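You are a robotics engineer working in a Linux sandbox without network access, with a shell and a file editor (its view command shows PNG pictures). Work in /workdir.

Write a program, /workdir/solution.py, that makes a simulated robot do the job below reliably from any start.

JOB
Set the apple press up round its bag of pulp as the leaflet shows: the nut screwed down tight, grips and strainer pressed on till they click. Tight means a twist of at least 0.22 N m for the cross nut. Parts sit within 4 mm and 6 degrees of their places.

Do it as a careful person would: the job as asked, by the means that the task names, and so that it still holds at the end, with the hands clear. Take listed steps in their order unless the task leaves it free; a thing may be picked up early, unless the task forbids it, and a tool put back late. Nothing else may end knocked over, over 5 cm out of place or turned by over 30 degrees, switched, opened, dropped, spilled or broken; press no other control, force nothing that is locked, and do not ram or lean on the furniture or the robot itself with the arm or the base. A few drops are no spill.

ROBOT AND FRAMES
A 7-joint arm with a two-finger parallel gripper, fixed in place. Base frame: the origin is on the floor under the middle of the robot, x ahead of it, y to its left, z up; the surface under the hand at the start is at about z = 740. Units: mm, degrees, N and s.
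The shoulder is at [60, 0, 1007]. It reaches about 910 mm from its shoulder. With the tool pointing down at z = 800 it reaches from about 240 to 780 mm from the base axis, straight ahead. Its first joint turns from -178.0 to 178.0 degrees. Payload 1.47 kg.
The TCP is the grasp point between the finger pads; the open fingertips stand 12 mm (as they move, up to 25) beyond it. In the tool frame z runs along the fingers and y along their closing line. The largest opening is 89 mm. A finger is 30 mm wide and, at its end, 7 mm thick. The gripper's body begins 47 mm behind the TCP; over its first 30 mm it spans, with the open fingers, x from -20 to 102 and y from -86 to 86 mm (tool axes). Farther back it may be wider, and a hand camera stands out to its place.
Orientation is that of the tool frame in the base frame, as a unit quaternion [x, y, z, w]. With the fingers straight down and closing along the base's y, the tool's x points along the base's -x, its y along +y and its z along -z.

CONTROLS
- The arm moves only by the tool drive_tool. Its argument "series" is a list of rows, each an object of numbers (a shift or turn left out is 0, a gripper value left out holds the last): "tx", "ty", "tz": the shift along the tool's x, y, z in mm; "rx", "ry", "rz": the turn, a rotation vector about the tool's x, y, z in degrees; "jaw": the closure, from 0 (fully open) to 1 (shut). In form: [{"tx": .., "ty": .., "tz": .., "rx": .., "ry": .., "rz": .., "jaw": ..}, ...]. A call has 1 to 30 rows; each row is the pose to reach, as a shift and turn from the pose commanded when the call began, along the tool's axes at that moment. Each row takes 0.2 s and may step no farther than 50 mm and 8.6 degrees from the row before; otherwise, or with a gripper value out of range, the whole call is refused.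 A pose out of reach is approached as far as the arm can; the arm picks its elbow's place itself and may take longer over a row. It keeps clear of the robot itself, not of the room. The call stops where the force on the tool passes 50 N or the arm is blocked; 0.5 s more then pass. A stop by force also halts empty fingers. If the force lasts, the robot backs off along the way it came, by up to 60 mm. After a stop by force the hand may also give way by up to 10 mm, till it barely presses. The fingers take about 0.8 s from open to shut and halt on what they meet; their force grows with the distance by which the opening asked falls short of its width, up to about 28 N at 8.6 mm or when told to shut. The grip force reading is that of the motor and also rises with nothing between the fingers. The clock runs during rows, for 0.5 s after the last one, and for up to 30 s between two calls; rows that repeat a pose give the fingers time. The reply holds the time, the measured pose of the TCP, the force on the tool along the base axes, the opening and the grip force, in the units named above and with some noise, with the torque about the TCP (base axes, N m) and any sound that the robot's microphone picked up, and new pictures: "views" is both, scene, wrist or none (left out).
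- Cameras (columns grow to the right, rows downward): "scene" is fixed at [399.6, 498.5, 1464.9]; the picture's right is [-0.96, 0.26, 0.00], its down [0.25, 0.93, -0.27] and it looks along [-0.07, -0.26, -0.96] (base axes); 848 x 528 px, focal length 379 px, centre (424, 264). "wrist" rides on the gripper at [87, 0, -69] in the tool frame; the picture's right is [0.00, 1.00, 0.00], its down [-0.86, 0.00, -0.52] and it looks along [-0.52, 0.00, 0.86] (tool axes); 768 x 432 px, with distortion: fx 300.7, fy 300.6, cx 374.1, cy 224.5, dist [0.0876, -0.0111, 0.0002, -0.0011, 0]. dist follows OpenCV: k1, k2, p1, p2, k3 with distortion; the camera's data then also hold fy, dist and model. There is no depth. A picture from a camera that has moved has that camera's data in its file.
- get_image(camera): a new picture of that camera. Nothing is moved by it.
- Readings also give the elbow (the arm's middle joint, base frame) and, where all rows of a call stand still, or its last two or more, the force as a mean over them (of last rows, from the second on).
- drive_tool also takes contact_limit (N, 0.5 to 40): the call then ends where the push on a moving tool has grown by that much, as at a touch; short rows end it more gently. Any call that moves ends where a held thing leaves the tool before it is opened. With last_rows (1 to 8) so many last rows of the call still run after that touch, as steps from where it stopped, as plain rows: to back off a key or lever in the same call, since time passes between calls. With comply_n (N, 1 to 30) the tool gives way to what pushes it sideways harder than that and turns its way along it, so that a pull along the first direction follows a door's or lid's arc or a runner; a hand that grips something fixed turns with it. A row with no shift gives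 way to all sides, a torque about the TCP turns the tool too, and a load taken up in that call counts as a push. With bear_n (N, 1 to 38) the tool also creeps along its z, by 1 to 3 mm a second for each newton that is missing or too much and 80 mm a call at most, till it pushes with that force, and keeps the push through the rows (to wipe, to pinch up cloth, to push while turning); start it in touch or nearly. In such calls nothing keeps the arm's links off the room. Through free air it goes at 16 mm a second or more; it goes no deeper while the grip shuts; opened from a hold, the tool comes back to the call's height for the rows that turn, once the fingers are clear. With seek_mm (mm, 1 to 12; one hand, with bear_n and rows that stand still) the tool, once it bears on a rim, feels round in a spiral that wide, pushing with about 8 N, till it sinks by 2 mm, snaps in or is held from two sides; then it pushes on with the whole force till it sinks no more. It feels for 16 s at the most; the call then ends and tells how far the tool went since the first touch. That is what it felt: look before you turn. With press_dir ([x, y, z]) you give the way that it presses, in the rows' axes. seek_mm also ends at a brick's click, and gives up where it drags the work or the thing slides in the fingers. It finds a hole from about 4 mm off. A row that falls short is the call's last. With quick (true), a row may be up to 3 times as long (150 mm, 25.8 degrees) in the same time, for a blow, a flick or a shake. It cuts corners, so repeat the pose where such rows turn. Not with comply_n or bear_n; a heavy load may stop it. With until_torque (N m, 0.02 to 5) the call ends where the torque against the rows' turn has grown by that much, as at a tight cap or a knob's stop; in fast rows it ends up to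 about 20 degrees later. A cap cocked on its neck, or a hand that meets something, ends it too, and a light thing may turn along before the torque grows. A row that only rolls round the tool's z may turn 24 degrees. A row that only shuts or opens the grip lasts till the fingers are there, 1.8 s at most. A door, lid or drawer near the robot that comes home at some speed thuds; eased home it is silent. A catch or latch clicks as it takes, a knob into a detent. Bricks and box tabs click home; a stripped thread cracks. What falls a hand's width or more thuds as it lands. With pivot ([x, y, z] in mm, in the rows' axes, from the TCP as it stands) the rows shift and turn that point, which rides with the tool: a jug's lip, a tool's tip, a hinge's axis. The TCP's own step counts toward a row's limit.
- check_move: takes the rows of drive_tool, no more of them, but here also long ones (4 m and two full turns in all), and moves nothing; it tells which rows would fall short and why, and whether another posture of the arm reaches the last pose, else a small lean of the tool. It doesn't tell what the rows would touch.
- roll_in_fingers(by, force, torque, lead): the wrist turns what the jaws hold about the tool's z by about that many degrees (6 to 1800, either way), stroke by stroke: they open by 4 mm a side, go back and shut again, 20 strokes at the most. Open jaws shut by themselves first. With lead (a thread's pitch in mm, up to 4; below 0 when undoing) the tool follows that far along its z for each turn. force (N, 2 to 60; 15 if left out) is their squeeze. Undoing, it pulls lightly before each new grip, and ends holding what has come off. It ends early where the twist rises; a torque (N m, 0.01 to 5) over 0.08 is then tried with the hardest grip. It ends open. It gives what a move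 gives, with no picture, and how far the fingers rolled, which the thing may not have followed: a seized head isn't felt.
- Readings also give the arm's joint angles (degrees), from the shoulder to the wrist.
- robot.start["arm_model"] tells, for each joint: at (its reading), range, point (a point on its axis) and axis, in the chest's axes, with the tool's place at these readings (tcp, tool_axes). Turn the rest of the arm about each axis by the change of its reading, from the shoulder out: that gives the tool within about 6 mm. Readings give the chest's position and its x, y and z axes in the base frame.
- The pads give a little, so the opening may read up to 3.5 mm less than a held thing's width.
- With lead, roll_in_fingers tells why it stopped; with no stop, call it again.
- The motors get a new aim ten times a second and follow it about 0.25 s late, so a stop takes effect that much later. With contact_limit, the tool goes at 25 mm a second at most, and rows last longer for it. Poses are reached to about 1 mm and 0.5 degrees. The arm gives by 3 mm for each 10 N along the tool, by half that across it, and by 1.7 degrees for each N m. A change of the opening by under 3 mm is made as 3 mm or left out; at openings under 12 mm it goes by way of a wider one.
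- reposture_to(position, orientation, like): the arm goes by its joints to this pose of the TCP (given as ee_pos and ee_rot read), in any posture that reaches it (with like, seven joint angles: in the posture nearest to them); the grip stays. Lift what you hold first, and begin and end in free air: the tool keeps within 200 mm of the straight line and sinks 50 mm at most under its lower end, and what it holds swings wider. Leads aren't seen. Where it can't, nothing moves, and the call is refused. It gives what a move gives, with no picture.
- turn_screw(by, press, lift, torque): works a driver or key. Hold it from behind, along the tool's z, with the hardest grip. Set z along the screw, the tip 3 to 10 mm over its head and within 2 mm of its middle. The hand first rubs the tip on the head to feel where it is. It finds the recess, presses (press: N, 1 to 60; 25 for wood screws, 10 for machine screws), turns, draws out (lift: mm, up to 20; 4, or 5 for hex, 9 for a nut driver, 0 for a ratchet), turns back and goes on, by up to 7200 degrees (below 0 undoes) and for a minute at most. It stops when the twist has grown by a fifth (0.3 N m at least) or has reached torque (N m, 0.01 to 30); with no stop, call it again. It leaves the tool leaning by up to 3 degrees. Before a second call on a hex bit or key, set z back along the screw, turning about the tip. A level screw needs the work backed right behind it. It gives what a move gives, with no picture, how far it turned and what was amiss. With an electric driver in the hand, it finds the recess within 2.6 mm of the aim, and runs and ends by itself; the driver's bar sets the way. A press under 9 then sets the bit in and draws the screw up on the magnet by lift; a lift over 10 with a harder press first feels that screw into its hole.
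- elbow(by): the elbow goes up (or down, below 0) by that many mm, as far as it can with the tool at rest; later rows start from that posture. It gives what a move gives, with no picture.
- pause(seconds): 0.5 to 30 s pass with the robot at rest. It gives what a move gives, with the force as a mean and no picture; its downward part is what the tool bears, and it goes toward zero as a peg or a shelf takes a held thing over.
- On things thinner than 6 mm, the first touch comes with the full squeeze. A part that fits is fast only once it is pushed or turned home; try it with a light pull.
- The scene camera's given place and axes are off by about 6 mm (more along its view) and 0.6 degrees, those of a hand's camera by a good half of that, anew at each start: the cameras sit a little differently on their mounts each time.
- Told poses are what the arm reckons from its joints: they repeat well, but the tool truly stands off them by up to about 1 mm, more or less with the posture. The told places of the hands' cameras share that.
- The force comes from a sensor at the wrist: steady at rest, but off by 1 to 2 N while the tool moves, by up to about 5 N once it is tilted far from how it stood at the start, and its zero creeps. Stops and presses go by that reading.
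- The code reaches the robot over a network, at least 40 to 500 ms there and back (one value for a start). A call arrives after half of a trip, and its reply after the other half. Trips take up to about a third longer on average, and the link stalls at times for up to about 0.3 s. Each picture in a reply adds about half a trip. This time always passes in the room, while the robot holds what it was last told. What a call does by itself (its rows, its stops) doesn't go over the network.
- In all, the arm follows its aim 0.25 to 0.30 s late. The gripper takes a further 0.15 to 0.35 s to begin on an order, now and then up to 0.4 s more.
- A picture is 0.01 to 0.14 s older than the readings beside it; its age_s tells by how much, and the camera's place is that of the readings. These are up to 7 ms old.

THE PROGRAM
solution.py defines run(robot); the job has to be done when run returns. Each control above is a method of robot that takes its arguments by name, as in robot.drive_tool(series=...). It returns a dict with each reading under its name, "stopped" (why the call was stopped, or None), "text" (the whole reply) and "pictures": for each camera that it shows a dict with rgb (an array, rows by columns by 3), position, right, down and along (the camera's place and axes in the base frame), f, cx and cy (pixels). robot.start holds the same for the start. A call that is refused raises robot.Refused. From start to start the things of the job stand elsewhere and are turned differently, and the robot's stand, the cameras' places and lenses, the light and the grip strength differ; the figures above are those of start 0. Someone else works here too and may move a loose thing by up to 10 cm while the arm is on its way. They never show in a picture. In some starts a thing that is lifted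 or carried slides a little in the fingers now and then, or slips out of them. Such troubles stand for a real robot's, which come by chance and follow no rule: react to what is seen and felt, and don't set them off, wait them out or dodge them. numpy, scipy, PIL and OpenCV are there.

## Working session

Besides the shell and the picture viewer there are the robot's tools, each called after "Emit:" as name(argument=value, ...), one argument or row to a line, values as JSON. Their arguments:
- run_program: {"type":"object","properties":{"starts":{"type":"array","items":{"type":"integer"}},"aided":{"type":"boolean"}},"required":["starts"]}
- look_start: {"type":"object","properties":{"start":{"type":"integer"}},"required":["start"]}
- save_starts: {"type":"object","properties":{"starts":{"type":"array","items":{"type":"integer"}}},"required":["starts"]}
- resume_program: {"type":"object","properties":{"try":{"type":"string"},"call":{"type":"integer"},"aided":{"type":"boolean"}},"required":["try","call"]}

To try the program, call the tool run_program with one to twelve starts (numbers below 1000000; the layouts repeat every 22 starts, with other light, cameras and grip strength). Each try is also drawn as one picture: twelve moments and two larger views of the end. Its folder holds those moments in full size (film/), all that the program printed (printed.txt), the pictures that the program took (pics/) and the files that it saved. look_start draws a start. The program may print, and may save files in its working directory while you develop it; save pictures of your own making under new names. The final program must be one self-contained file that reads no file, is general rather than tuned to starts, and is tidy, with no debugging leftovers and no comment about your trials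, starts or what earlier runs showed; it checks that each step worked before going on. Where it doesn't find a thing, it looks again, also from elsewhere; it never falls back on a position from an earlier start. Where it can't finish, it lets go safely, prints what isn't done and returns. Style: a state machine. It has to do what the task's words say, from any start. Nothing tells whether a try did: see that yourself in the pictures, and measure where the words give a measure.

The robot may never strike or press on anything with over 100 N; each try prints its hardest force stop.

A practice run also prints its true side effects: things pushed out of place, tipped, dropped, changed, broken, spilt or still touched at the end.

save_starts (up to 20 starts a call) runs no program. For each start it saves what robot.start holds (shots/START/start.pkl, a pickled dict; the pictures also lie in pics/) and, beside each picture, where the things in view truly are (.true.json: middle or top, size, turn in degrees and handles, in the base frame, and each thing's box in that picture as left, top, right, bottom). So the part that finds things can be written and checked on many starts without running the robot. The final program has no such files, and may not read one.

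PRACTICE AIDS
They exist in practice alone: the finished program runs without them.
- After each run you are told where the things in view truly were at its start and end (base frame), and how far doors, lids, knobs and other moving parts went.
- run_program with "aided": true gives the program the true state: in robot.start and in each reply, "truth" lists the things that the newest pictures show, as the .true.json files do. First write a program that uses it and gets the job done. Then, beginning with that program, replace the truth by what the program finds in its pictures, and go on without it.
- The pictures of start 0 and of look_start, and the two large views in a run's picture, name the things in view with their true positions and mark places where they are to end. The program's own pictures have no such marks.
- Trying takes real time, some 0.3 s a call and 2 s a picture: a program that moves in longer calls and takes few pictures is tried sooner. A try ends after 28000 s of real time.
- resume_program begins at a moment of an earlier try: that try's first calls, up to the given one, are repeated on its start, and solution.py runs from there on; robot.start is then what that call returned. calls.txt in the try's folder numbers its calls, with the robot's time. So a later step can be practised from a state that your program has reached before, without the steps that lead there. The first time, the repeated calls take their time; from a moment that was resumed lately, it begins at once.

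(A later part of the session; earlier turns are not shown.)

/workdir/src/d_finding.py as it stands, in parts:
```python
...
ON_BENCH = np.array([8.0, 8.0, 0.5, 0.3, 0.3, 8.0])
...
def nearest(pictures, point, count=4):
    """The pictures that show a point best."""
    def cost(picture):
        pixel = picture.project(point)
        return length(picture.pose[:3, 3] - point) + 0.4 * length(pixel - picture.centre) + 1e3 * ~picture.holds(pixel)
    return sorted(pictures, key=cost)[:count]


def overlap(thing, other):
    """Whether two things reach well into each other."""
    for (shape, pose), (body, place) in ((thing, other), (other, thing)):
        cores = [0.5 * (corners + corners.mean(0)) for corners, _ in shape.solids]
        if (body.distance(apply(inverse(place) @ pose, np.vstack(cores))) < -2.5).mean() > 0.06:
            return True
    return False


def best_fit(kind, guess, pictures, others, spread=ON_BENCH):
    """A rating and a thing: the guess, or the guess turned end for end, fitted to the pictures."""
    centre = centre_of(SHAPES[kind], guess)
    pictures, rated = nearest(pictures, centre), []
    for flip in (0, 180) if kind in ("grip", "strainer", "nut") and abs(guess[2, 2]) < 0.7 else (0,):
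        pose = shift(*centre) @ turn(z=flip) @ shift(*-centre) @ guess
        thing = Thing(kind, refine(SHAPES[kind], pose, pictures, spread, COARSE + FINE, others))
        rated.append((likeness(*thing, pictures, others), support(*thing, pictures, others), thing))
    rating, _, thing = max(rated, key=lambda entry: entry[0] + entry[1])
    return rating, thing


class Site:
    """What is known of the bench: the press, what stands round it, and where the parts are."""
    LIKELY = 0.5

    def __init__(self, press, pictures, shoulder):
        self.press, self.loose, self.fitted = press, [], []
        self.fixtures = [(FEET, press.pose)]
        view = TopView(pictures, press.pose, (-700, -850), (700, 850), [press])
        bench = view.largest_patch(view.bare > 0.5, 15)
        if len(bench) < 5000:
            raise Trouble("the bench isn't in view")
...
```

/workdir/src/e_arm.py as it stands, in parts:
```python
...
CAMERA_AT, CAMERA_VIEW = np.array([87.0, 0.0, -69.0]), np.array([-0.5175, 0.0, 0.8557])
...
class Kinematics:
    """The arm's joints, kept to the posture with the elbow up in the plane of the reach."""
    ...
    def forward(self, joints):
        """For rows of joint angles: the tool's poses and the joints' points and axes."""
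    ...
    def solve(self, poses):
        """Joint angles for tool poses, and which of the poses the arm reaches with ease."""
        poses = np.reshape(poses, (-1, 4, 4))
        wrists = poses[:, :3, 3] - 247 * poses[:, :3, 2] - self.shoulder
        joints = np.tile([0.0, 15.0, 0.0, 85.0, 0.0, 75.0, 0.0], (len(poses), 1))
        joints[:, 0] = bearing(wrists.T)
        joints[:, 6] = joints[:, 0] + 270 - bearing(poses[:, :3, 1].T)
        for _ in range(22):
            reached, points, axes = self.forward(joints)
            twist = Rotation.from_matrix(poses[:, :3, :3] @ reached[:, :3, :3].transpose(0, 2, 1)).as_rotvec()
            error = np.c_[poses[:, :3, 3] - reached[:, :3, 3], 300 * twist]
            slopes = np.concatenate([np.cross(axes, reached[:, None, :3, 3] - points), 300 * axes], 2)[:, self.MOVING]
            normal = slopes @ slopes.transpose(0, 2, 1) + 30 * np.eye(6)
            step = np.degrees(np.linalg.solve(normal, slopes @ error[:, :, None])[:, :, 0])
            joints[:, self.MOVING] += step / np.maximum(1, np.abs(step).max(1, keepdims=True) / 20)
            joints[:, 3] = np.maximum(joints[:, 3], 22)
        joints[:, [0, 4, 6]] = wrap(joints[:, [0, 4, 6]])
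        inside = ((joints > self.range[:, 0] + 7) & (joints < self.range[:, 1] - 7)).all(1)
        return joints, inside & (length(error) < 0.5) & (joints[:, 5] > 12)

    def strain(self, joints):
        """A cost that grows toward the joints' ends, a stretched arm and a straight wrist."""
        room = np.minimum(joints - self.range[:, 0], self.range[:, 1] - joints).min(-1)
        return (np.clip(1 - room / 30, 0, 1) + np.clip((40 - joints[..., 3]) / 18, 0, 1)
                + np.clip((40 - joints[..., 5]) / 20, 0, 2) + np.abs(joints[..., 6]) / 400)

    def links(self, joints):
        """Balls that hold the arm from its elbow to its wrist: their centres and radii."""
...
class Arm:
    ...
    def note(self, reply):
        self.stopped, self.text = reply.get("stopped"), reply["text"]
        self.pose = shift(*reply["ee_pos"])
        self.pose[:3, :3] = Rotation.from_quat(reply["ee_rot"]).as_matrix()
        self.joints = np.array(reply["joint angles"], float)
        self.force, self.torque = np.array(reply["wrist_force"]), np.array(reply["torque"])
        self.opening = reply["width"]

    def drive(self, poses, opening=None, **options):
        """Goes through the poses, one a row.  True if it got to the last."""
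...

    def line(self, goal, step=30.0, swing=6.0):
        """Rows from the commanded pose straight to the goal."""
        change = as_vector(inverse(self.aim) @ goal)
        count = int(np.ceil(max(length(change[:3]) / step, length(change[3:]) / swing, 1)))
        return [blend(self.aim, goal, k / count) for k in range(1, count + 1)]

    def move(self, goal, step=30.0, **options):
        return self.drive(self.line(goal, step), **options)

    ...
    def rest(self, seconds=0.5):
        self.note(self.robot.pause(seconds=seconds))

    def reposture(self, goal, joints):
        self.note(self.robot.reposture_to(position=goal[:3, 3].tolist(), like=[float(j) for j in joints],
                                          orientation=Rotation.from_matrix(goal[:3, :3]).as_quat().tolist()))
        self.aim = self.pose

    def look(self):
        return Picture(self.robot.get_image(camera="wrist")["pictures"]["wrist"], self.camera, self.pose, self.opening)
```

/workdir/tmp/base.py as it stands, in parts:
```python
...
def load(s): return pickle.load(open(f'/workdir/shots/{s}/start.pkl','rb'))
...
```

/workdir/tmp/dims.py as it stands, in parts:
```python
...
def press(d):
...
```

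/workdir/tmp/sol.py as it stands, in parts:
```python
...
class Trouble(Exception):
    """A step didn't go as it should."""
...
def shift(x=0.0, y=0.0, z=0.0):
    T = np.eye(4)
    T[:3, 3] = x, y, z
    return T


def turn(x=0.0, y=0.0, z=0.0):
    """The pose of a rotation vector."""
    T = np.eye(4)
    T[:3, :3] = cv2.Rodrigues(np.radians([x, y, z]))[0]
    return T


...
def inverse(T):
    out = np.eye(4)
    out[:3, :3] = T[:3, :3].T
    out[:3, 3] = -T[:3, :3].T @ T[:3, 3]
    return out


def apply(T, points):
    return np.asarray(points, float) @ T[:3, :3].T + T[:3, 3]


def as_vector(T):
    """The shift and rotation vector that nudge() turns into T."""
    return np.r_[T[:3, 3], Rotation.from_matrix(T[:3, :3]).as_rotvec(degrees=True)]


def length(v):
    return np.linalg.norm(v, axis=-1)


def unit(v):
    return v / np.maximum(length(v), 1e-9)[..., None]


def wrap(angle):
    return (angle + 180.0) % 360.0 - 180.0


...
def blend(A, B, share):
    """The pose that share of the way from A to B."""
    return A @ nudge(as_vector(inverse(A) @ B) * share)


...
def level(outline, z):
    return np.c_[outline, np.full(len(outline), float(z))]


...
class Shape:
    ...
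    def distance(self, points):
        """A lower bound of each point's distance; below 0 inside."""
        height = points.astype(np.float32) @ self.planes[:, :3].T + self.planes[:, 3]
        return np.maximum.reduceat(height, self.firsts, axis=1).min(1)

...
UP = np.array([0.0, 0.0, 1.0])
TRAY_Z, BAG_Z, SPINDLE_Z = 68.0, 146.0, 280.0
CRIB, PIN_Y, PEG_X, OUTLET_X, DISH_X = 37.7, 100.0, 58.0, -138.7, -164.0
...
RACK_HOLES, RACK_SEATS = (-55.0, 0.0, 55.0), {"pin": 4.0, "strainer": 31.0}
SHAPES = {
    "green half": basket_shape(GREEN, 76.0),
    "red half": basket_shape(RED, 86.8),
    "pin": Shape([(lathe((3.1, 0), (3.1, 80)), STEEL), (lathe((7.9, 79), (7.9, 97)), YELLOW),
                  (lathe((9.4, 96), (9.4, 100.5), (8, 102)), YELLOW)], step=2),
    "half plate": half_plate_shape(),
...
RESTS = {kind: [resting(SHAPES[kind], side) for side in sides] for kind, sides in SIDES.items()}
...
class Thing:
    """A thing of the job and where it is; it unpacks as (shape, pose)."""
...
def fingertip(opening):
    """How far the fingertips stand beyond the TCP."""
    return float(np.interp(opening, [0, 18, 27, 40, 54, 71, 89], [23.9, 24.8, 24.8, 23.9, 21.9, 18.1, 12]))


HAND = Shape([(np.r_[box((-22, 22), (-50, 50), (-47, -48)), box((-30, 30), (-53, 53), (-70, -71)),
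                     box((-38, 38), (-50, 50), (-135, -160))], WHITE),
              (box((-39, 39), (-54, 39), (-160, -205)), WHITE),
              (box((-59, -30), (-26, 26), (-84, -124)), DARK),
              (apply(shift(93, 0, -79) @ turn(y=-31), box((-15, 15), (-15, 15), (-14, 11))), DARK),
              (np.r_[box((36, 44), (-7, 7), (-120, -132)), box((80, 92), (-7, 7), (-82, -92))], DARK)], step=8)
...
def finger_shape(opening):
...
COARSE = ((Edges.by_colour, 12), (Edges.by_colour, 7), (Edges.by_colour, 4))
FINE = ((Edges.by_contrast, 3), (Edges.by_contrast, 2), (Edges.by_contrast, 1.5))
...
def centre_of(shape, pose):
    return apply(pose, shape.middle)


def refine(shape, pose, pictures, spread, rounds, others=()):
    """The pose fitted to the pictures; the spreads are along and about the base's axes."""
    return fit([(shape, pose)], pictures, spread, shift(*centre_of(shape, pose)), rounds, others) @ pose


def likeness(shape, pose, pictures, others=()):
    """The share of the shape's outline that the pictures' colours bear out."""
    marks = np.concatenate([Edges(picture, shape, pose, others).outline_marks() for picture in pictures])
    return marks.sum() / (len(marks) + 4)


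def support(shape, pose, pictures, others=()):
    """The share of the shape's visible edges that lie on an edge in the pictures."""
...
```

```bash
cd /workdir && python3 - <<'E'
p='src/d_finding.py';s=open(p).read()
a=s.index('def best_fit');b=s.index('class Site')
s=s[:a]+'''def rate(thing, pictures, others):
    """How well the pictures' colours and edges bear a thing out, from 0 to 1."""
    return np.sqrt(likeness(*thing, pictures, others) * support(*thing, pictures, others))


def best_fit(kind, guess, pictures, others, spread=ON_BENCH):
    """A rating and a thing: the guess, or the guess turned end for end, fitted to the pictures."""
    centre = centre_of(SHAPES[kind], guess)
    pictures, rated = nearest(pictures, centre), []
    for flip in (0, 180) if kind in ("grip", "strainer", "nut") and abs(guess[2, 2]) < 0.7 else (0,):
        pose = shift(*centre) @ turn(z=flip) @ shift(*-centre) @ guess
        thing = Thing(kind, refine(SHAPES[kind], pose, pictures, spread, COARSE + FINE, others))
        rated.append((rate(thing, pictures, others), thing))
    return max(rated, key=lambda pair: pair[0])


'''+s[b:]
s=s.replace('''    """Whether two things reach well into each other."""
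''','''    """Whether two things reach well into each other."""
    if thing.kind in RACK_SEATS and getattr(other, "kind", None) == "rack":
        return False
''')
s=s.replace("LIKELY = 0.5","LIKELY = 0.42")
open(p,'w').write(s)

p='src/e_arm.py';s=open(p).read()
s=s.replace("return joints, inside & (length(error) < 0.5) & (joints[:, 5] > 12)","return joints, inside & (length(error) < 0.5) & (joints[:, 3] > 26) & (joints[:, 5] > -40)")
s=s.replace("np.clip((40 - joints[..., 5]) / 20, 0, 2)","np.clip((35 - joints[..., 5]) / 20, 0, 1.5)")
a=s.index('    def reposture');b=s.index('    def look')
s=s[:a]+'''    def reposture(self, goal, joints):
        """Goes to a pose by the joints.  False if the robot finds no way."""
        try:
            self.note(self.robot.reposture_to(position=goal[:3, 3].tolist(), like=[float(j) for j in joints],
                                              orientation=Rotation.from_matrix(goal[:3, :3]).as_quat().tolist()))
        except self.robot.Refused:
            return False
        self.aim = self.pose
        return True

    def swing(self, goal):
        """Goes to a pose high over the bench, in legs, and ends with the elbow up."""
        (first, last), _ = self.kinematics.solve([self.aim, goal])
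        first[6] = self.joints[6] + wrap(first[6] - self.joints[6])
        legs = np.linspace(first, last, 2 + int(abs(last[0] - first[0]) / 75))
        for begin, end in zip(legs, legs[1:]):
            way = list(self.kinematics.forward(np.linspace(begin, end, 2 + int(np.abs(end - begin).sum() / 7)))[0])
            if not self.reposture(way[-1], end):
                if self.move(way[0]) and self.drive(way):
                    self.reposture(way[-1], end)
            if self.stopped:
                raise Trouble("the arm was stopped on its way")

    def ascent(self, pose, height):
        """Poses that rise from a pose to a height, drawn toward the shoulder where the reach asks for it."""
        inward = (self.kinematics.shoulder - pose[:3, 3]) * [1, 1, 0]
        rise = max(height - pose[2, 3], 0)
        rises, pulls = np.linspace(0, rise, 2 + int(rise / 45)), np.arange(-100, 401, 20)
        grid = np.array([[shift(*unit(inward) * pull + UP * z) @ pose for pull in pulls] for z in rises])
        joints, reached = self.kinematics.solve(grid)
        cost = np.abs(pulls) + 1e4 * ~reached.reshape(len(rises), -1)
        cost += 1e3 * (joints[:, 3].reshape(cost.shape) < np.minimum(26 + rises / 12, 45)[:, None])
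        return [pose] + [poses[k] for poses, k in zip(grid[1:], cost.argmin(1)[1:])]

    def follow(self, poses, opening=None):
        """Goes through poses in free air."""
        rows, last = [], self.aim
        for pose in poses:
            rows += self.line(pose, 48, start=last)
            last = pose
        if not self.drive(rows, opening):
            raise Trouble("the arm was stopped on its way")

    def travel(self, goal, height, opening=None):
        """Goes up to a height, over and down to the goal."""
        if self.aim[2, 3] < height - 10:
            self.follow(self.ascent(self.aim, height)[1:])
        way = self.ascent(goal, height)[::-1]
        self.swing(way[0])
        self.follow(way[1:], opening)

'''+s[b:]
s=s.replace('''    def line(self, goal, step=30.0, swing=6.0):
        """Rows from the commanded pose straight to the goal."""
        change = as_vector(inverse(self.aim) @ goal)
        count = int(np.ceil(max(length(change[:3]) / step, length(change[3:]) / swing, 1)))
        return [blend(self.aim, goal, k / count) for k in range(1, count + 1)]
''','''    def line(self, goal, step=30.0, start=None):
        """Rows from the commanded pose, or another start, straight to the goal."""
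        start = self.aim if start is None else start
        change = as_vector(inverse(start) @ goal)
        count = int(np.ceil(max(length(change[:3]) / step, length(change[3:]) / 6, 1)))
        return [blend(start, goal, k / count) for k in range(1, count + 1)]
''')
open(p,'w').write(s)
E
cat > src/f_planning.py <<'E'


# ---------------------------------------------------------------- choosing a grasp

def all_round(z, width):
    return [((0, 0, z), turn(z=a)[:3, 0], width, 0.0) for a in range(0, 180, 15)]


X, Y = np.eye(3)[:2]
SLATS = [((77.5, 0, 97), X, 13.0, 0.0)] + [
    (apply(turn(z=16.3 * k), (79.6, 0, 97)), turn(z=16.3 * k)[:3, 0], 8.8, 0.5 * abs(k)) for k in (-3, -2, 2, 3)]
# Where the pads may take a part: a point, the closing line, the width there and a cost.
HANDLES = {
    "green half": SLATS, "red half": SLATS,
    "pin": all_round(96, 18.8),
    "half plate": [((CRIB, y, 27), X, 22.0, abs(y) / 50) for y in range(-24, 25, 8)],
    "block": [((x, 0, 16), Y, 22.0, abs(x) / 50) for x in range(-40, 41, 10)]
    + [((x, 0, 12), axis, width, 1.0) for x in (-45, 0, 45) for axis, width in ((Y, 22.0), (UP, 24.0))],
    "thrust plate": all_round(20, 33.6),
    "nut": [((0, 0, 16), Y, 30.0, 0.0)] + [((x, 0, 32), X, 9.6, 3.0) for x in (-PEG_X, PEG_X)],
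    "grip": all_round(27, 24.0),
    "dish": [((x, 0, 35), X, 3.0, 0.3) for x in (-48.5, 48.5)]
    + [((x, y, 35), Y, 3.0, 0.5) for x in (-24, 24) for y in (-26.5, 26.5)]
    + [((x, 0, 34), Y, 56.0, 0.0) for x in (-28, 28)],
    "strainer": all_round(31, 27.6),
}
BITES = {4: 0.6, 8: 0.15, 12: 0.0}
SIDEWAYS = {-8: 0.3, 0: 0.0, 8: 0.3}
STEEPEST, FAR = 58.0, 16.0


class Grasps:
    """All the ways to hold one kind of part, as poses of the tool in the part's frame."""

    def __init__(self, kind):
        rows = []
        for point, across, width, cost in HANDLES[kind]:
            first = unit(np.cross(np.cross(across, UP if abs(across[2]) < 0.5 else Y), across))
            for y, angle in itertools.product((across, -across), range(0, 360, 10)):
                frame = shift(*point)
                frame[:3, :3] = np.c_[np.cross(y, first), y, first] @ turn(y=angle)[:3, :3]
                rows += [(frame @ shift(-side, 0, bite - fingertip(width)), width, cost + BITES[bite] + SIDEWAYS[side])
                         for bite in BITES for side in SIDEWAYS]
        self.shape, self.fits = SHAPES[kind], {}
        self.tools, self.widths, self.costs = (np.array(column) for column in zip(*rows))

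    def upright(self, pose, floor):
        """Which grasps close level, lean no more than they may and stay above the floor, with the part at this pose."""
        tools = pose @ self.tools
        tips = np.array([fingertip(width) for width in self.widths])
        lowest = np.minimum(tools[:, 2, 3] + tips * tools[:, 2, 2] - 15 * np.abs(tools[:, 2, 0]),
                            tools[:, 2, 3] + (tools[:, 2, :3] @ HAND.corners.T).min(1) - 4)
        return (np.abs(tools[:, 2, 1]) < 0.22) & (-tools[:, 2, 2] > np.cos(np.radians(STEEPEST))) & (lowest > floor + 2)

    def fit(self, k):
        """Whether the hand touches the part with its pads alone."""
        if k not in self.fits:
            self.fits[k] = all(gap((shape, self.tools[k]), (self.shape, np.eye(4))) > 1.0
                               for shape in (finger_shape(self.widths[k] + 5), HAND))
        return self.fits[k]


def gap(one, other):
    """A lower bound of the distance between two things, each (shape, pose), up to FAR."""
    least = FAR
    for (shape, pose), (body, place) in ((one, other), (other, one)):
        between = inverse(place) @ pose
        middle = apply(between, shape.middle)
        if length(middle - np.clip(middle, body.low, body.high)) > shape.radius + FAR:
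            return FAR
        points = apply(between, shape.points)
        points = points[((points > body.low - FAR) & (points < body.high + FAR)).all(1)]
        if len(points):
            least = min(least, body.distance(points).min())
    return least


class Move:
    """A part, how it is held, and the poses that it is to pass through, the last one its goal."""

    def __init__(self, part, tool, width, route):
        self.part, self.tool, self.width, self.route = part, tool, width, route


class Planner:
    """Chooses grasps that the arm reaches and that keep the hand clear of everything."""
    RISES = (0, 20, 55, 100, 160, 230)

    def __init__(self, site, kinematics):
        self.site, self.kinematics, self.grasps = site, kinematics, {}

    def grasps_of(self, kind):
        if kind not in self.grasps:
            self.grasps[kind] = Grasps(kind)
        return self.grasps[kind]

    def postures(self, tools):
        """The joint angles for tool poses, and a cost for each that is infinite out of reach."""
        keys = np.round(np.c_[tools[:, :3, 3] / 14, tools[:, :3, 1:3].reshape(-1, 6) * 12]).astype(int)
        _, first, which = np.unique(keys, axis=0, return_index=True, return_inverse=True)
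        joints, reached = self.kinematics.solve(tools[first])
        lifted, liftable = self.kinematics.solve(shift(z=110) @ tools[first])
        strain = np.maximum(self.kinematics.strain(joints), self.kinematics.strain(lifted))
        strain[~reached | ~liftable | (np.abs(lifted - joints).max(1) > 60)] = np.inf
        lean = np.degrees(np.arccos(np.clip(-tools[:, 2, 2], -1, 1)))
        slant = np.degrees(np.arccos(np.clip(-tools[:, 2, :3] @ CAMERA_VIEW, -1, 1)))
        return joints[which.ravel()], strain[which.ravel()] + 0.5 * (lean / 45) ** 2 + 0.3 * (slant / 50) ** 2

    def clearance(self, tools, opening, joints, but=()):
        """How near the hand and arm come to anything at these tool poses and above the first of them."""
        things, least = self.site.things(*but) + self.site.bounds, FAR
        centres, radii = self.kinematics.links(joints)
        for tool in [*tools[:0:-1], *(shift(z=rise) @ tools[0] for rise in self.RISES)]:
            balls = centres + tool[:3, 3] - tools[-1][:3, 3]
            for shape, pose in things:
                least = min(least, gap((finger_shape(opening), tool), (shape, pose)), gap((HAND, tool), (shape, pose)) - 1.5)
                if shape.radius > 100 and shape is not self.site.bounds[-1][0]:
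                    least = min(least, (shape.distance(apply(inverse(pose), balls)) - radii).min())
                if least < 1.0:
                    return least
        return least

    def choose(self, parts, routes, shun=()):
        """The best move of one of the parts along one of the routes, or None.  Shunned grasps cost more."""
        grasps, floor, options = self.grasps_of(parts[0].kind), self.site.bench_z, []
        pickable = [grasps.upright(part.pose, floor) for part in parts]
        placeable = [grasps.upright(route[-1], floor) & np.any(pickable, 0) for route in routes]
        pickable = [ks & np.any(placeable, 0) for ks in pickable]
        if not np.any(pickable):
            return None
        ends = []
        for poses, usable in (([part.pose for part in parts], pickable), ([route[-1] for route in routes], placeable)):
            which, ks = np.nonzero(usable)
            joints, costs = np.zeros((*np.shape(usable), 7)), np.full(np.shape(usable), np.inf)
            joints[which, ks], costs[which, ks] = self.postures(np.array(poses)[which] @ grasps.tools[ks])
            ends.append((joints, costs))
        (pick_joints, pick_costs), (place_joints, place_costs) = ends
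        extra = grasps.costs.copy()
        for tool in shun:
            extra += 0.8 * (np.einsum("nij,ij->n", grasps.tools[:, :3, :3], tool[:3, :3]) > 2.9)
        costs = pick_costs[:, None] + place_costs[None] + extra
        known, best, lowest = {}, None, np.inf

        def penalty(tools, opening, joints, but):
            key = (np.round(np.array(tools)[[0, -1], :3] * [30, 30, 30, 1]).astype(int).tobytes(), opening)
            if key not in known:
                clear = self.clearance(tools, opening, joints, but)
                known[key] = np.inf if clear < 1.0 else 5 / clear - 5 / FAR
            return known[key]

        for index in np.argsort(costs, axis=None):
            p, r, k = np.unravel_index(index, costs.shape)
            cost, tool, width = costs[p, r, k], grasps.tools[k], grasps.widths[k]
            if cost >= lowest - 0.1 or len(known) > (400 if best else 2500):
                break
            if grasps.fit(k):
                cost += penalty([pose @ tool for pose in routes[r]], width + 8, place_joints[r, k], [parts[p]])
                if cost < lowest:
                    cost += penalty([parts[p].pose @ tool], width + 14, pick_joints[p, k], [parts[p]])
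                if cost < lowest:
                    best, lowest = Move(parts[p], tool, width, routes[r]), cost
        if best:
            best.cost, best.checked = lowest, len(known)
        return best

    def better_rest(self, part):
        """The next resting pose on the shortest way of regrasps that stands a part upright."""
        grasps = self.grasps_of(part.kind)
        rests = sorted(RESTS[part.kind], key=lambda rest: -rest[2, 2])
        usable = [grasps.upright(rest, 0.0) for rest in rests]
        here, order = grasps.upright(part.pose, self.site.bench_z), [0]
        for k in order:
            if any(map(grasps.fit, np.flatnonzero(here & usable[k]))):
                return rests[k]
            order += [j for j in range(len(rests))
                      if j not in order and any(map(grasps.fit, np.flatnonzero(usable[j] & usable[k])))]
        return rests[0]

    def free_spots(self, part, count=3):
        """Points of the bench with room round them, handy for the arm."""
        site = self.site
        grid = np.dstack(np.meshgrid(*[np.arange(a + 60, b - 59, 20) for a, b in zip(site.low, site.high)]))
        spots = apply(site.press.pose, level(grid.reshape(-1, 2), 0))
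        room = np.minimum(grid - site.low, site.high - grid).min(-1).ravel() + 30
        for (shape, pose), z in itertools.product(site.things(part), (8, 66)):
            room = np.minimum(room, shape.distance(apply(inverse(pose), spots + z * UP)))
        room -= part.shape.radius
        reach = length((spots - self.kinematics.shoulder)[:, :2])
        cost = np.maximum(70 - room, 0) + 0.3 * np.abs(reach - 450) + 0.03 * length(spots - part.centre) + 1e4 * (room < 12)
        chosen = []
        while len(chosen) < count and cost.min() < 1e4:
            chosen.append(spots[cost.argmin()])
            cost[length(spots - chosen[-1]) < 90] = np.inf
        return chosen

    def routes_to_bench(self, part, rest):
        return [[shift(*spot + UP * z) @ turn(z=yaw) @ rest for z in (25, 0)]
                for spot in self.free_spots(part) for yaw in range(0, 360, 30)]
E
cat > src/g_steps.py <<'E'


# ---------------------------------------------------------------- the leaflet's steps

class Step:
    """A part's place in the press's frame and the ways to it, as shifts from that place."""

    def __init__(self, kind, place, ways, turns=(0,)):
        self.kind, self.place, self.ways, self.turns = kind, place, ways, turns

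    def routes(self, frame):
        return [[frame @ shift(*offset) @ self.place @ turn(z=angle) for offset in [*way, (0, 0, 0)]]
                for way in self.ways for angle in self.turns]


def from_above(height):
    return [[(0, 0, height)]]


ANY_TURN, END_FOR_END = range(0, 360, 15), (0, 180)
THRUST_Z, NUT_Z = 230.0, 256.0
LEAFLET = [
    *[Step(kind, shift(z=TRAY_Z) @ turn(z=90 - 90 * side), [[(6 * side, 0, 92), (6 * side, 0, 3.5), (0, 0, 3.5)]])
      for kind, side in (("green half", 1), ("red half", -1))],
    *[Step("pin", shift(0, PIN_Y * side, 76), from_above(89), ANY_TURN) for side in (1, -1)],
    *[Step("half plate", shift(z=BAG_Z) @ turn(z=90 - 90 * side), [[(10 * side, 0, 36), (0, 0, 36)]]) for side in (1, -1)],
    *[Step("block", turn(z=90 * layer) @ shift(0, CRIB * side, 174 + 16 * layer), from_above(18), END_FOR_END)
      for layer in range(3) for side in (1, -1)],
    Step("thrust plate", shift(z=THRUST_Z), from_above(SPINDLE_Z - THRUST_Z + 10), ANY_TURN),
    Step("nut", shift(z=SPINDLE_Z), from_above(10), ANY_TURN),
    *[Step("grip", shift(PEG_X * side, 0, 20), from_above(30), ANY_TURN) for side in (1, -1)],
    Step("dish", shift(DISH_X), [[(x, y, 9), (0, 0, 9)] for x, y in ((-58, 0), (-14, 62), (-14, -62))], END_FOR_END),
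    Step("strainer", shift(OUTLET_X, 0, 56), from_above(26), ANY_TURN),
]
E
cd tmp; cat > tp.py <<'E'
from base import *
for s in map(int,sys.argv[1:]):
    site=pickle.load(open(f'site{s}.pkl','rb'));K=Kinematics(load(s));pl=Planner(site,K);print('==',s)
    for t in site.loose+[site.press]: t.shape=SHAPES[t.kind]
    for st in LEAFLET:
        t0=time.time();frame=site.press.pose if st.kind!='grip' else site.fitted[-1 if site.fitted[-1].kind=='nut' else -2].pose
        for hop in range(3):
            parts=[p for p in site.loose if p.kind==st.kind]
            m=pl.choose(parts,st.routes(frame));via=''
            if m is None or m.cost>3.0:
                p=m.part if m else parts[0];m2=pl.choose([p],pl.routes_to_bench(p,pl.better_rest(p)))
                if m2 and (hop==0 or m is None): via='VIA(%s)'%(round(m.cost,1) if m else None);m=m2
            if m is None: print(st.kind,'NONE');break
            a,b=m.part.pose@m.tool,m.route[-1]@m.tool;qa,qb=K.solve([a,b])[0]
            f=lambda T:np.copysign(np.degrees(np.arccos(min(1,-T[2,2]))),T[2,0])
            print(f'{st.kind:12s}{via} c{m.cost:.1f} n{m.checked} t{time.time()-t0:.1f} lean {f(a):.0f},{f(b):.0f} r{length((a[:3,3]-K.shoulder)[:2]):.0f} tip',apply(m.tool,[0,0,fingertip(m.width)]).round(),'j467',qa[[3,5,6]].round(),qb[[3,5,6]].round())
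            m.part.pose=m.route[-1]
            if not via:
                if st.kind=='nut': m.part.pose=m.part.pose@shift(z=-24)
                site.loose.remove(m.part);site.fitted.append(m.part);break
E
export OMP_NUM_THREADS=1; (python3 tf.py 3 7 > o1.txt & python3 tf.py 8 19 35 >o2.txt; wait); cat o1.txt o2.txt;  (python3 tp.py 3 > o1.txt 2>&1 & python3 tp.py 8 >o2.txt 2>&1; wait); cat o1.txt o2.txt
```

```text
3 [-295. -595.] [395. 590.] [ 128. -562.    0.] t40.2 {}
  , gre 0.66/5/0, red 0.70/5/0, rac 0.64, hal 0.79/5/0, hal 0.79/4/0, blo 0.81/3/0, blo 0.80/3/0, blo 0.79/4/0, blo 0.78/3/0, blo 0.77/4/0, blo 0.77/3/0, thr 0.85/4/0, dis 0.62/3/0, nut 0.61/4/0, pin 0.70/5/0, pin 0.67/5/0, str 0.65/6/0, gri 0.91, gri 0.87
7 [-295. -598.] [401. 593.] [ 149. -559.    0.] t26.8 {}
  , gre 0.66/2/0, red 0.70/1/0, rac 0.67, hal 0.80/3/0, hal 0.78/2/0, blo 0.78/4/0, blo 0.76/3/0, blo 0.76/2/0, blo 0.76/3/0, blo 0.74/3/0, blo 0.74/2/0, thr 0.86/2/0, dis 0.64/2/0, nut 0.57/3/0, pin 0.69/1/0, pin 0.66/1/0, str 0.60/3/0, gri 0.87, gri 0.81
8 [-295. -595.] [398. 596.] [ 182. -520.    0.] t28.0 {}
  , gre 0.67/3/0, red 0.64/3/0, rac 0.72, hal 0.79/2/0, hal 0.79/3/0, blo 0.82/2/0, blo 0.80/3/0, blo 0.78/3/0, blo 0.75/4/0, blo 0.74/5/0, blo 0.71/5/0, thr 0.82/4/0, dis 0.68/3/0, nut 0.52/2/1, pin 0.66/3/0, pin 0.65/3/0, str 0.60/4/0, gri 0.89, gri 0.78
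19 [-295. -598.] [401. 593.] [ 179. -496.    0.] t27.7 {}
  , gre 0.73/3/0, red 0.69/2/0, rac 0.77, hal 0.83/2/0, hal 0.78/2/0, blo 0.85/1/0, blo 0.82/2/0, blo 0.79/2/0, blo 0.79/3/0, blo 0.79/2/0, blo 0.79/1/0, thr 0.91/1/0, dis 0.74/2/0, nut 0.67/3/0, pin 0.72/1/0, pin 0.70/1/0, str 0.54/5/0, gri 0.87, gri 0.83
35 [-295. -598.] [398. 593.] [ 179. -493.    0.] t24.9 {}
  , gre 0.72/3/0, red 0.69/1/0, rac 0.68, hal 0.84/2/0, hal 0.83/2/0, blo 0.85/2/0, blo 0.84/1/0, blo 0.84/2/0, blo 0.84/1/0, blo 0.83/2/0, blo 0.82/3/0, thr 0.92/2/0, dis 0.64/2/0, nut 0.63/3/0, pin 0.67/1/0, pin 0.66/2/0, str 0.60/3/0, gri 0.90, gri 0.83
== 3
green half   c2.8 n2 t0.3 lean 20,20 r748 tip [ 53. -59.  93.] j467 [ 66.  46. -37.] [110.  42. -56.]
red half     c0.8 n2 t0.2 lean -0,-0 r547 tip [78.  0. 89.] j467 [108.  51. -39.] [121.  56. -79.]
pin          c1.3 n385 t2.7 lean 10,10 r714 tip [-5. -5. 87.] j467 [67. 55.  1.] [ 89.  70. 118.]
pin          c1.5 n278 t1.8 lean 20,20 r751 tip [-3. -3. 86.] j467 [69. 41. -3.] [ 102.   65. -110.]
half plate   c2.3 n348 t1.9 lean 20,20 r615 tip [38. 15. 23.] j467 [ 93.  49. 103.] [ 83.  75. 115.]
half plate   c2.3 n361 t1.7 lean 20,20 r493 tip [ 38. -15.  23.] j467 [ 115.   51. -130.] [104.  70. 119.]
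block       VIA(3.0) c0.6 n2 t4.3 lean 0,-0 r475 tip [-0.  0.  4.] j467 [127.  32. -72.] [116.  37.  -1.]
block        c2.9 n401 t6.4 lean -0,0 r573 tip [48.  0. 12.] j467 [103.  43.  -1.] [84. 69. 12.]
block       VIA(3.1) c0.7 n2 t3.7 lean -0,-0 r416 tip [0. 0. 4.] j467 [140.  28. -37.] [116.  37.  -1.]
block        c2.9 n313 t5.2 lean -0,0 r573 tip [-48.   0.  12.] j467 [103.  43.  -1.] [88. 68.  5.]
block       VIA(3.0) c0.7 n2 t3.5 lean -10,-10 r385 tip [1. 0. 8.] j467 [138.  41. -13.] [117.  48.  -1.]
block        c2.7 n401 t4.9 lean -0,-0 r514 tip [-40.   0.  12.] j467 [118.  37.  -2.] [105.  65. -75.]
block       VIA(3.1) c0.7 n2 t3.7 lean -10,-10 r363 tip [-1.  0.  8.] j467 [142.  39. -10.] [123.  46.   1.]
block        c2.8 n401 t5.1 lean -0,-0 r486 tip [40.  0. 12.] j467 [125.  34.   2.] [ 85.  71. -77.]
block       VIA(3.1) c0.8 n11 t3.1 lean -10,-10 r335 tip [1. 0. 8.] j467 [148.  38.  -9.] [123.  46.   1.]
block        c2.4 n215 t4.2 lean -0,0 r476 tip [-30.   0.  12.] j467 [127.  34.   2.] [89. 71.  5.]
block       VIA(3.4) c2.2 n448 t7.4 lean 0,-0 r345 tip [20.  0.  4.] j467 [155.  24.   9.] [124.  34.  -4.]
block        c2.4 n277 t8.4 lean -0,0 r542 tip [-30.   0.  12.] j467 [111.  40.  -4.] [86. 73. 13.]
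thrust plate c0.5 n3 t1.0 lean -0,-0 r597 tip [ 0.  0. 12.] j467 [96. 46. -3.] [93. 73. -6.]
nut          c0.4 n2 t0.7 lean 0,-0 r544 tip [-0.  0.  4.] j467 [111.  39. -31.] [86. 80. -6.]
grip        VIA(3.5) c3.0 n2 t1.9 lean 50,-40 r582 tip [-3.  1. 19.] j467 [114.  44. 125.] [80. 92. -3.]
grip         c0.6 n8 t3.0 lean 10,10 r451 tip [-1. -2. 15.] j467 [ 131.   36. -113.] [84. 70. -6.]
grip        VIA(4.0) c3.7 n2 t1.7 lean 51,-40 r706 tip [-3.  1. 19.] j467 [ 92.  21. 114.] [80. 92. -3.]
grip         c0.5 n6 t2.6 lean -0,-0 r451 tip [ 0. -0. 15.] j467 [133.  32.  -6.] [100.  78.  -6.]
dish         c2.2 n215 t1.4 lean -0,-0 r395 tip [28.  0. 26.] j467 [145.  30. -27.] [ 152.   28. -165.]
strainer     c2.3 n457 t2.5 lean -0,-0 r688 tip [-0. -0. 27.] j467 [60. 66.  5.] [ 139.   42. -137.]
== 8
green half   c1.0 n3 t0.3 lean -0,-0 r556 tip [78. -0. 89.] j467 [105.  51.  70.] [ 111.   58. -101.]
red half     c1.0 n4 t0.2 lean -0,-0 r369 tip [78.  0. 89.] j467 [147.  42. -70.] [ 142.   55. -106.]
pin          c1.2 n401 t2.8 lean -0,-0 r562 tip [ 7.  4. 88.] j467 [103.  52.   7.] [130.  56. -89.]
pin          c1.1 n401 t2.4 lean 0,0 r520 tip [ 6.  6. 88.] j467 [114.  49.  -4.] [119.  58.  64.]
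half plate   c2.5 n338 t2.3 lean 20,20 r560 tip [ 38. -15.  23.] j467 [  87.   68. -148.] [ 111.   69. -122.]
half plate   c2.5 n324 t1.5 lean 20,20 r608 tip [ 38. -15.  23.] j467 [  65.   79. -151.] [137.  57. 102.]
block        c2.9 n401 t2.2 lean 20,20 r623 tip [-9.  0. 12.] j467 [ 95.  43. -94.] [149.  34. -14.]
block        c3.0 n401 t1.7 lean -0,0 r672 tip [48.  0. 12.] j467 [ 69.  58. -42.] [113.  62. -16.]
block        c3.0 n401 t1.5 lean 20,20 r392 tip [-9.  0. 12.] j467 [143.  35. 124.] [134.  62.  99.]
block       VIA(3.1) c0.8 n24 t3.9 lean 0,-0 r518 tip [0. 0. 4.] j467 [118.  36. -68.] [111.  39. -14.]
block        c2.8 n401 t5.4 lean -0,0 r582 tip [-40.   0.  12.] j467 [101.  44. -13.] [113.  64.  73.]
block       VIA(3.3) c1.5 n154 t5.3 lean -10,-10 r285 tip [19.  0.  8.] j467 [158.  36.  11.] [140.  40.   5.]
block        c2.8 n401 t6.8 lean -0,0 r378 tip [30.  0. 12.] j467 [148.  27.   7.] [113.  66. -17.]
block       VIA(3.3) c1.4 n2 t3.8 lean 20,20 r259 tip [3. 0. 8.] j467 [162.  39. 144.] [ 114.   38. -106.]
block        c2.5 n388 t5.4 lean -0,0 r552 tip [30.  0. 12.] j467 [109.  41. -71.] [117.  66.  -8.]
thrust plate c0.6 n10 t1.1 lean 10,10 r713 tip [-1. -1. 12.] j467 [70. 46.  5.] [129.  57.   2.]
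nut NONE
grip        VIA(3.3) c3.0 n2 t2.1 lean 51,-40 r467 tip [-3.  1. 19.] j467 [111.  70. 136.] [65. 99.  1.]
grip         c0.8 n104 t4.1 lean -0,0 r486 tip [ 0. -0. 19.] j467 [125.  36.   1.] [107.  71.   7.]
grip NONE
dish         c2.6 n350 t2.9 lean -0,-0 r480 tip [28.  0. 26.] j467 [ 126.   36. -154.] [172.  29. 156.]
strainer     c2.6 n532 t3.1 lean 0,-0 r472 tip [-0. -0. 27.] j467 [127.  41.  -1.] [159.  42. 130.]
```

```bash
cd /workdir/tmp; cat > t1.py <<'E'
from base import *
s=8
site=pickle.load(open(f'site{s}.pkl','rb'));K=Kinematics(load(s));pl=Planner(site,K)
for t in site.loose+[site.press]: t.shape=SHAPES[t.kind]
site.loose=[p for p in site.loose if p.kind in('nut','grip','dish','rack')]
for p in site.loose:
  if p.kind in('nut','grip'):
    G=pl.grasps_of(p.kind);a=G.upright(p.pose,site.bench_z);b=G.upright(RESTS[p.kind][1],0);ks=np.flatnonzero(a&b);ks=[k for k in ks if G.fit(k)]
    print(p.kind,apply(inverse(site.press.pose),p.centre).round(),(p.centre-K.shoulder).round(),p.pose[:3,2].round(2),a.sum(),b.sum(),(a&b).sum(),len(ks))
    T=p.pose@G.tools[ks];q,c=pl.postures(T)
    for k,t,qq,cc in list(zip(ks,T,q,c))[:10]: print('  ',t[:3,2].round(2),t[2,0].round(2),qq.round(),cc.round(2),round(pl.clearance([t],G.widths[k]+14,qq,[p]),1))
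E
python3 t1.py
```

```text
nut [-212.  278.   14.] [ 213.  176. -250.] [-0.83  0.56 -0.  ] 164 484 8 0
grip [-176. -290.   12.] [ 249. -392. -253.] [0.81 0.58 0.  ] 94 2184 4 4
   [-0.58 -0.5  -0.64] 0.76 [-36.  29.   0. 121. -58.  62. 155.] 1.39 14.5
   [-0.47 -0.44 -0.76] -0.64 [-41.  24.   0. 125. -55.  52. -31.] 1.12 14.5
   [-0.68 -0.37 -0.64] 0.76 [-36.  35.   0. 111. -48.  70. 136.] 1.02 14.5
   [-0.59 -0.28 -0.76] -0.64 [-41.  30.   0. 114. -42.  63. -50.] 1.17 14.5
grip [  86. -421.   12.] [ 511. -523. -253.] [ 0.41 -0.91  0.  ] 92 2184 4 4
   [-0.38  0.67 -0.64] 0.76 [ -49.   79.    0.   22.    7.  119. -160.] inf 14.5
   [-0.34  0.55 -0.76] -0.64 [-48.  79.   0.  22.   5. 113.  20.] inf 14.5
   [-0.23  0.74 -0.64] 0.76 [ -53.   80.    0.   22.   14.  117. -169.] inf 14.5
   [-0.16  0.63 -0.76] -0.64 [-52.  79.   0.  22.  14. 110.  12.] inf 14.5
```

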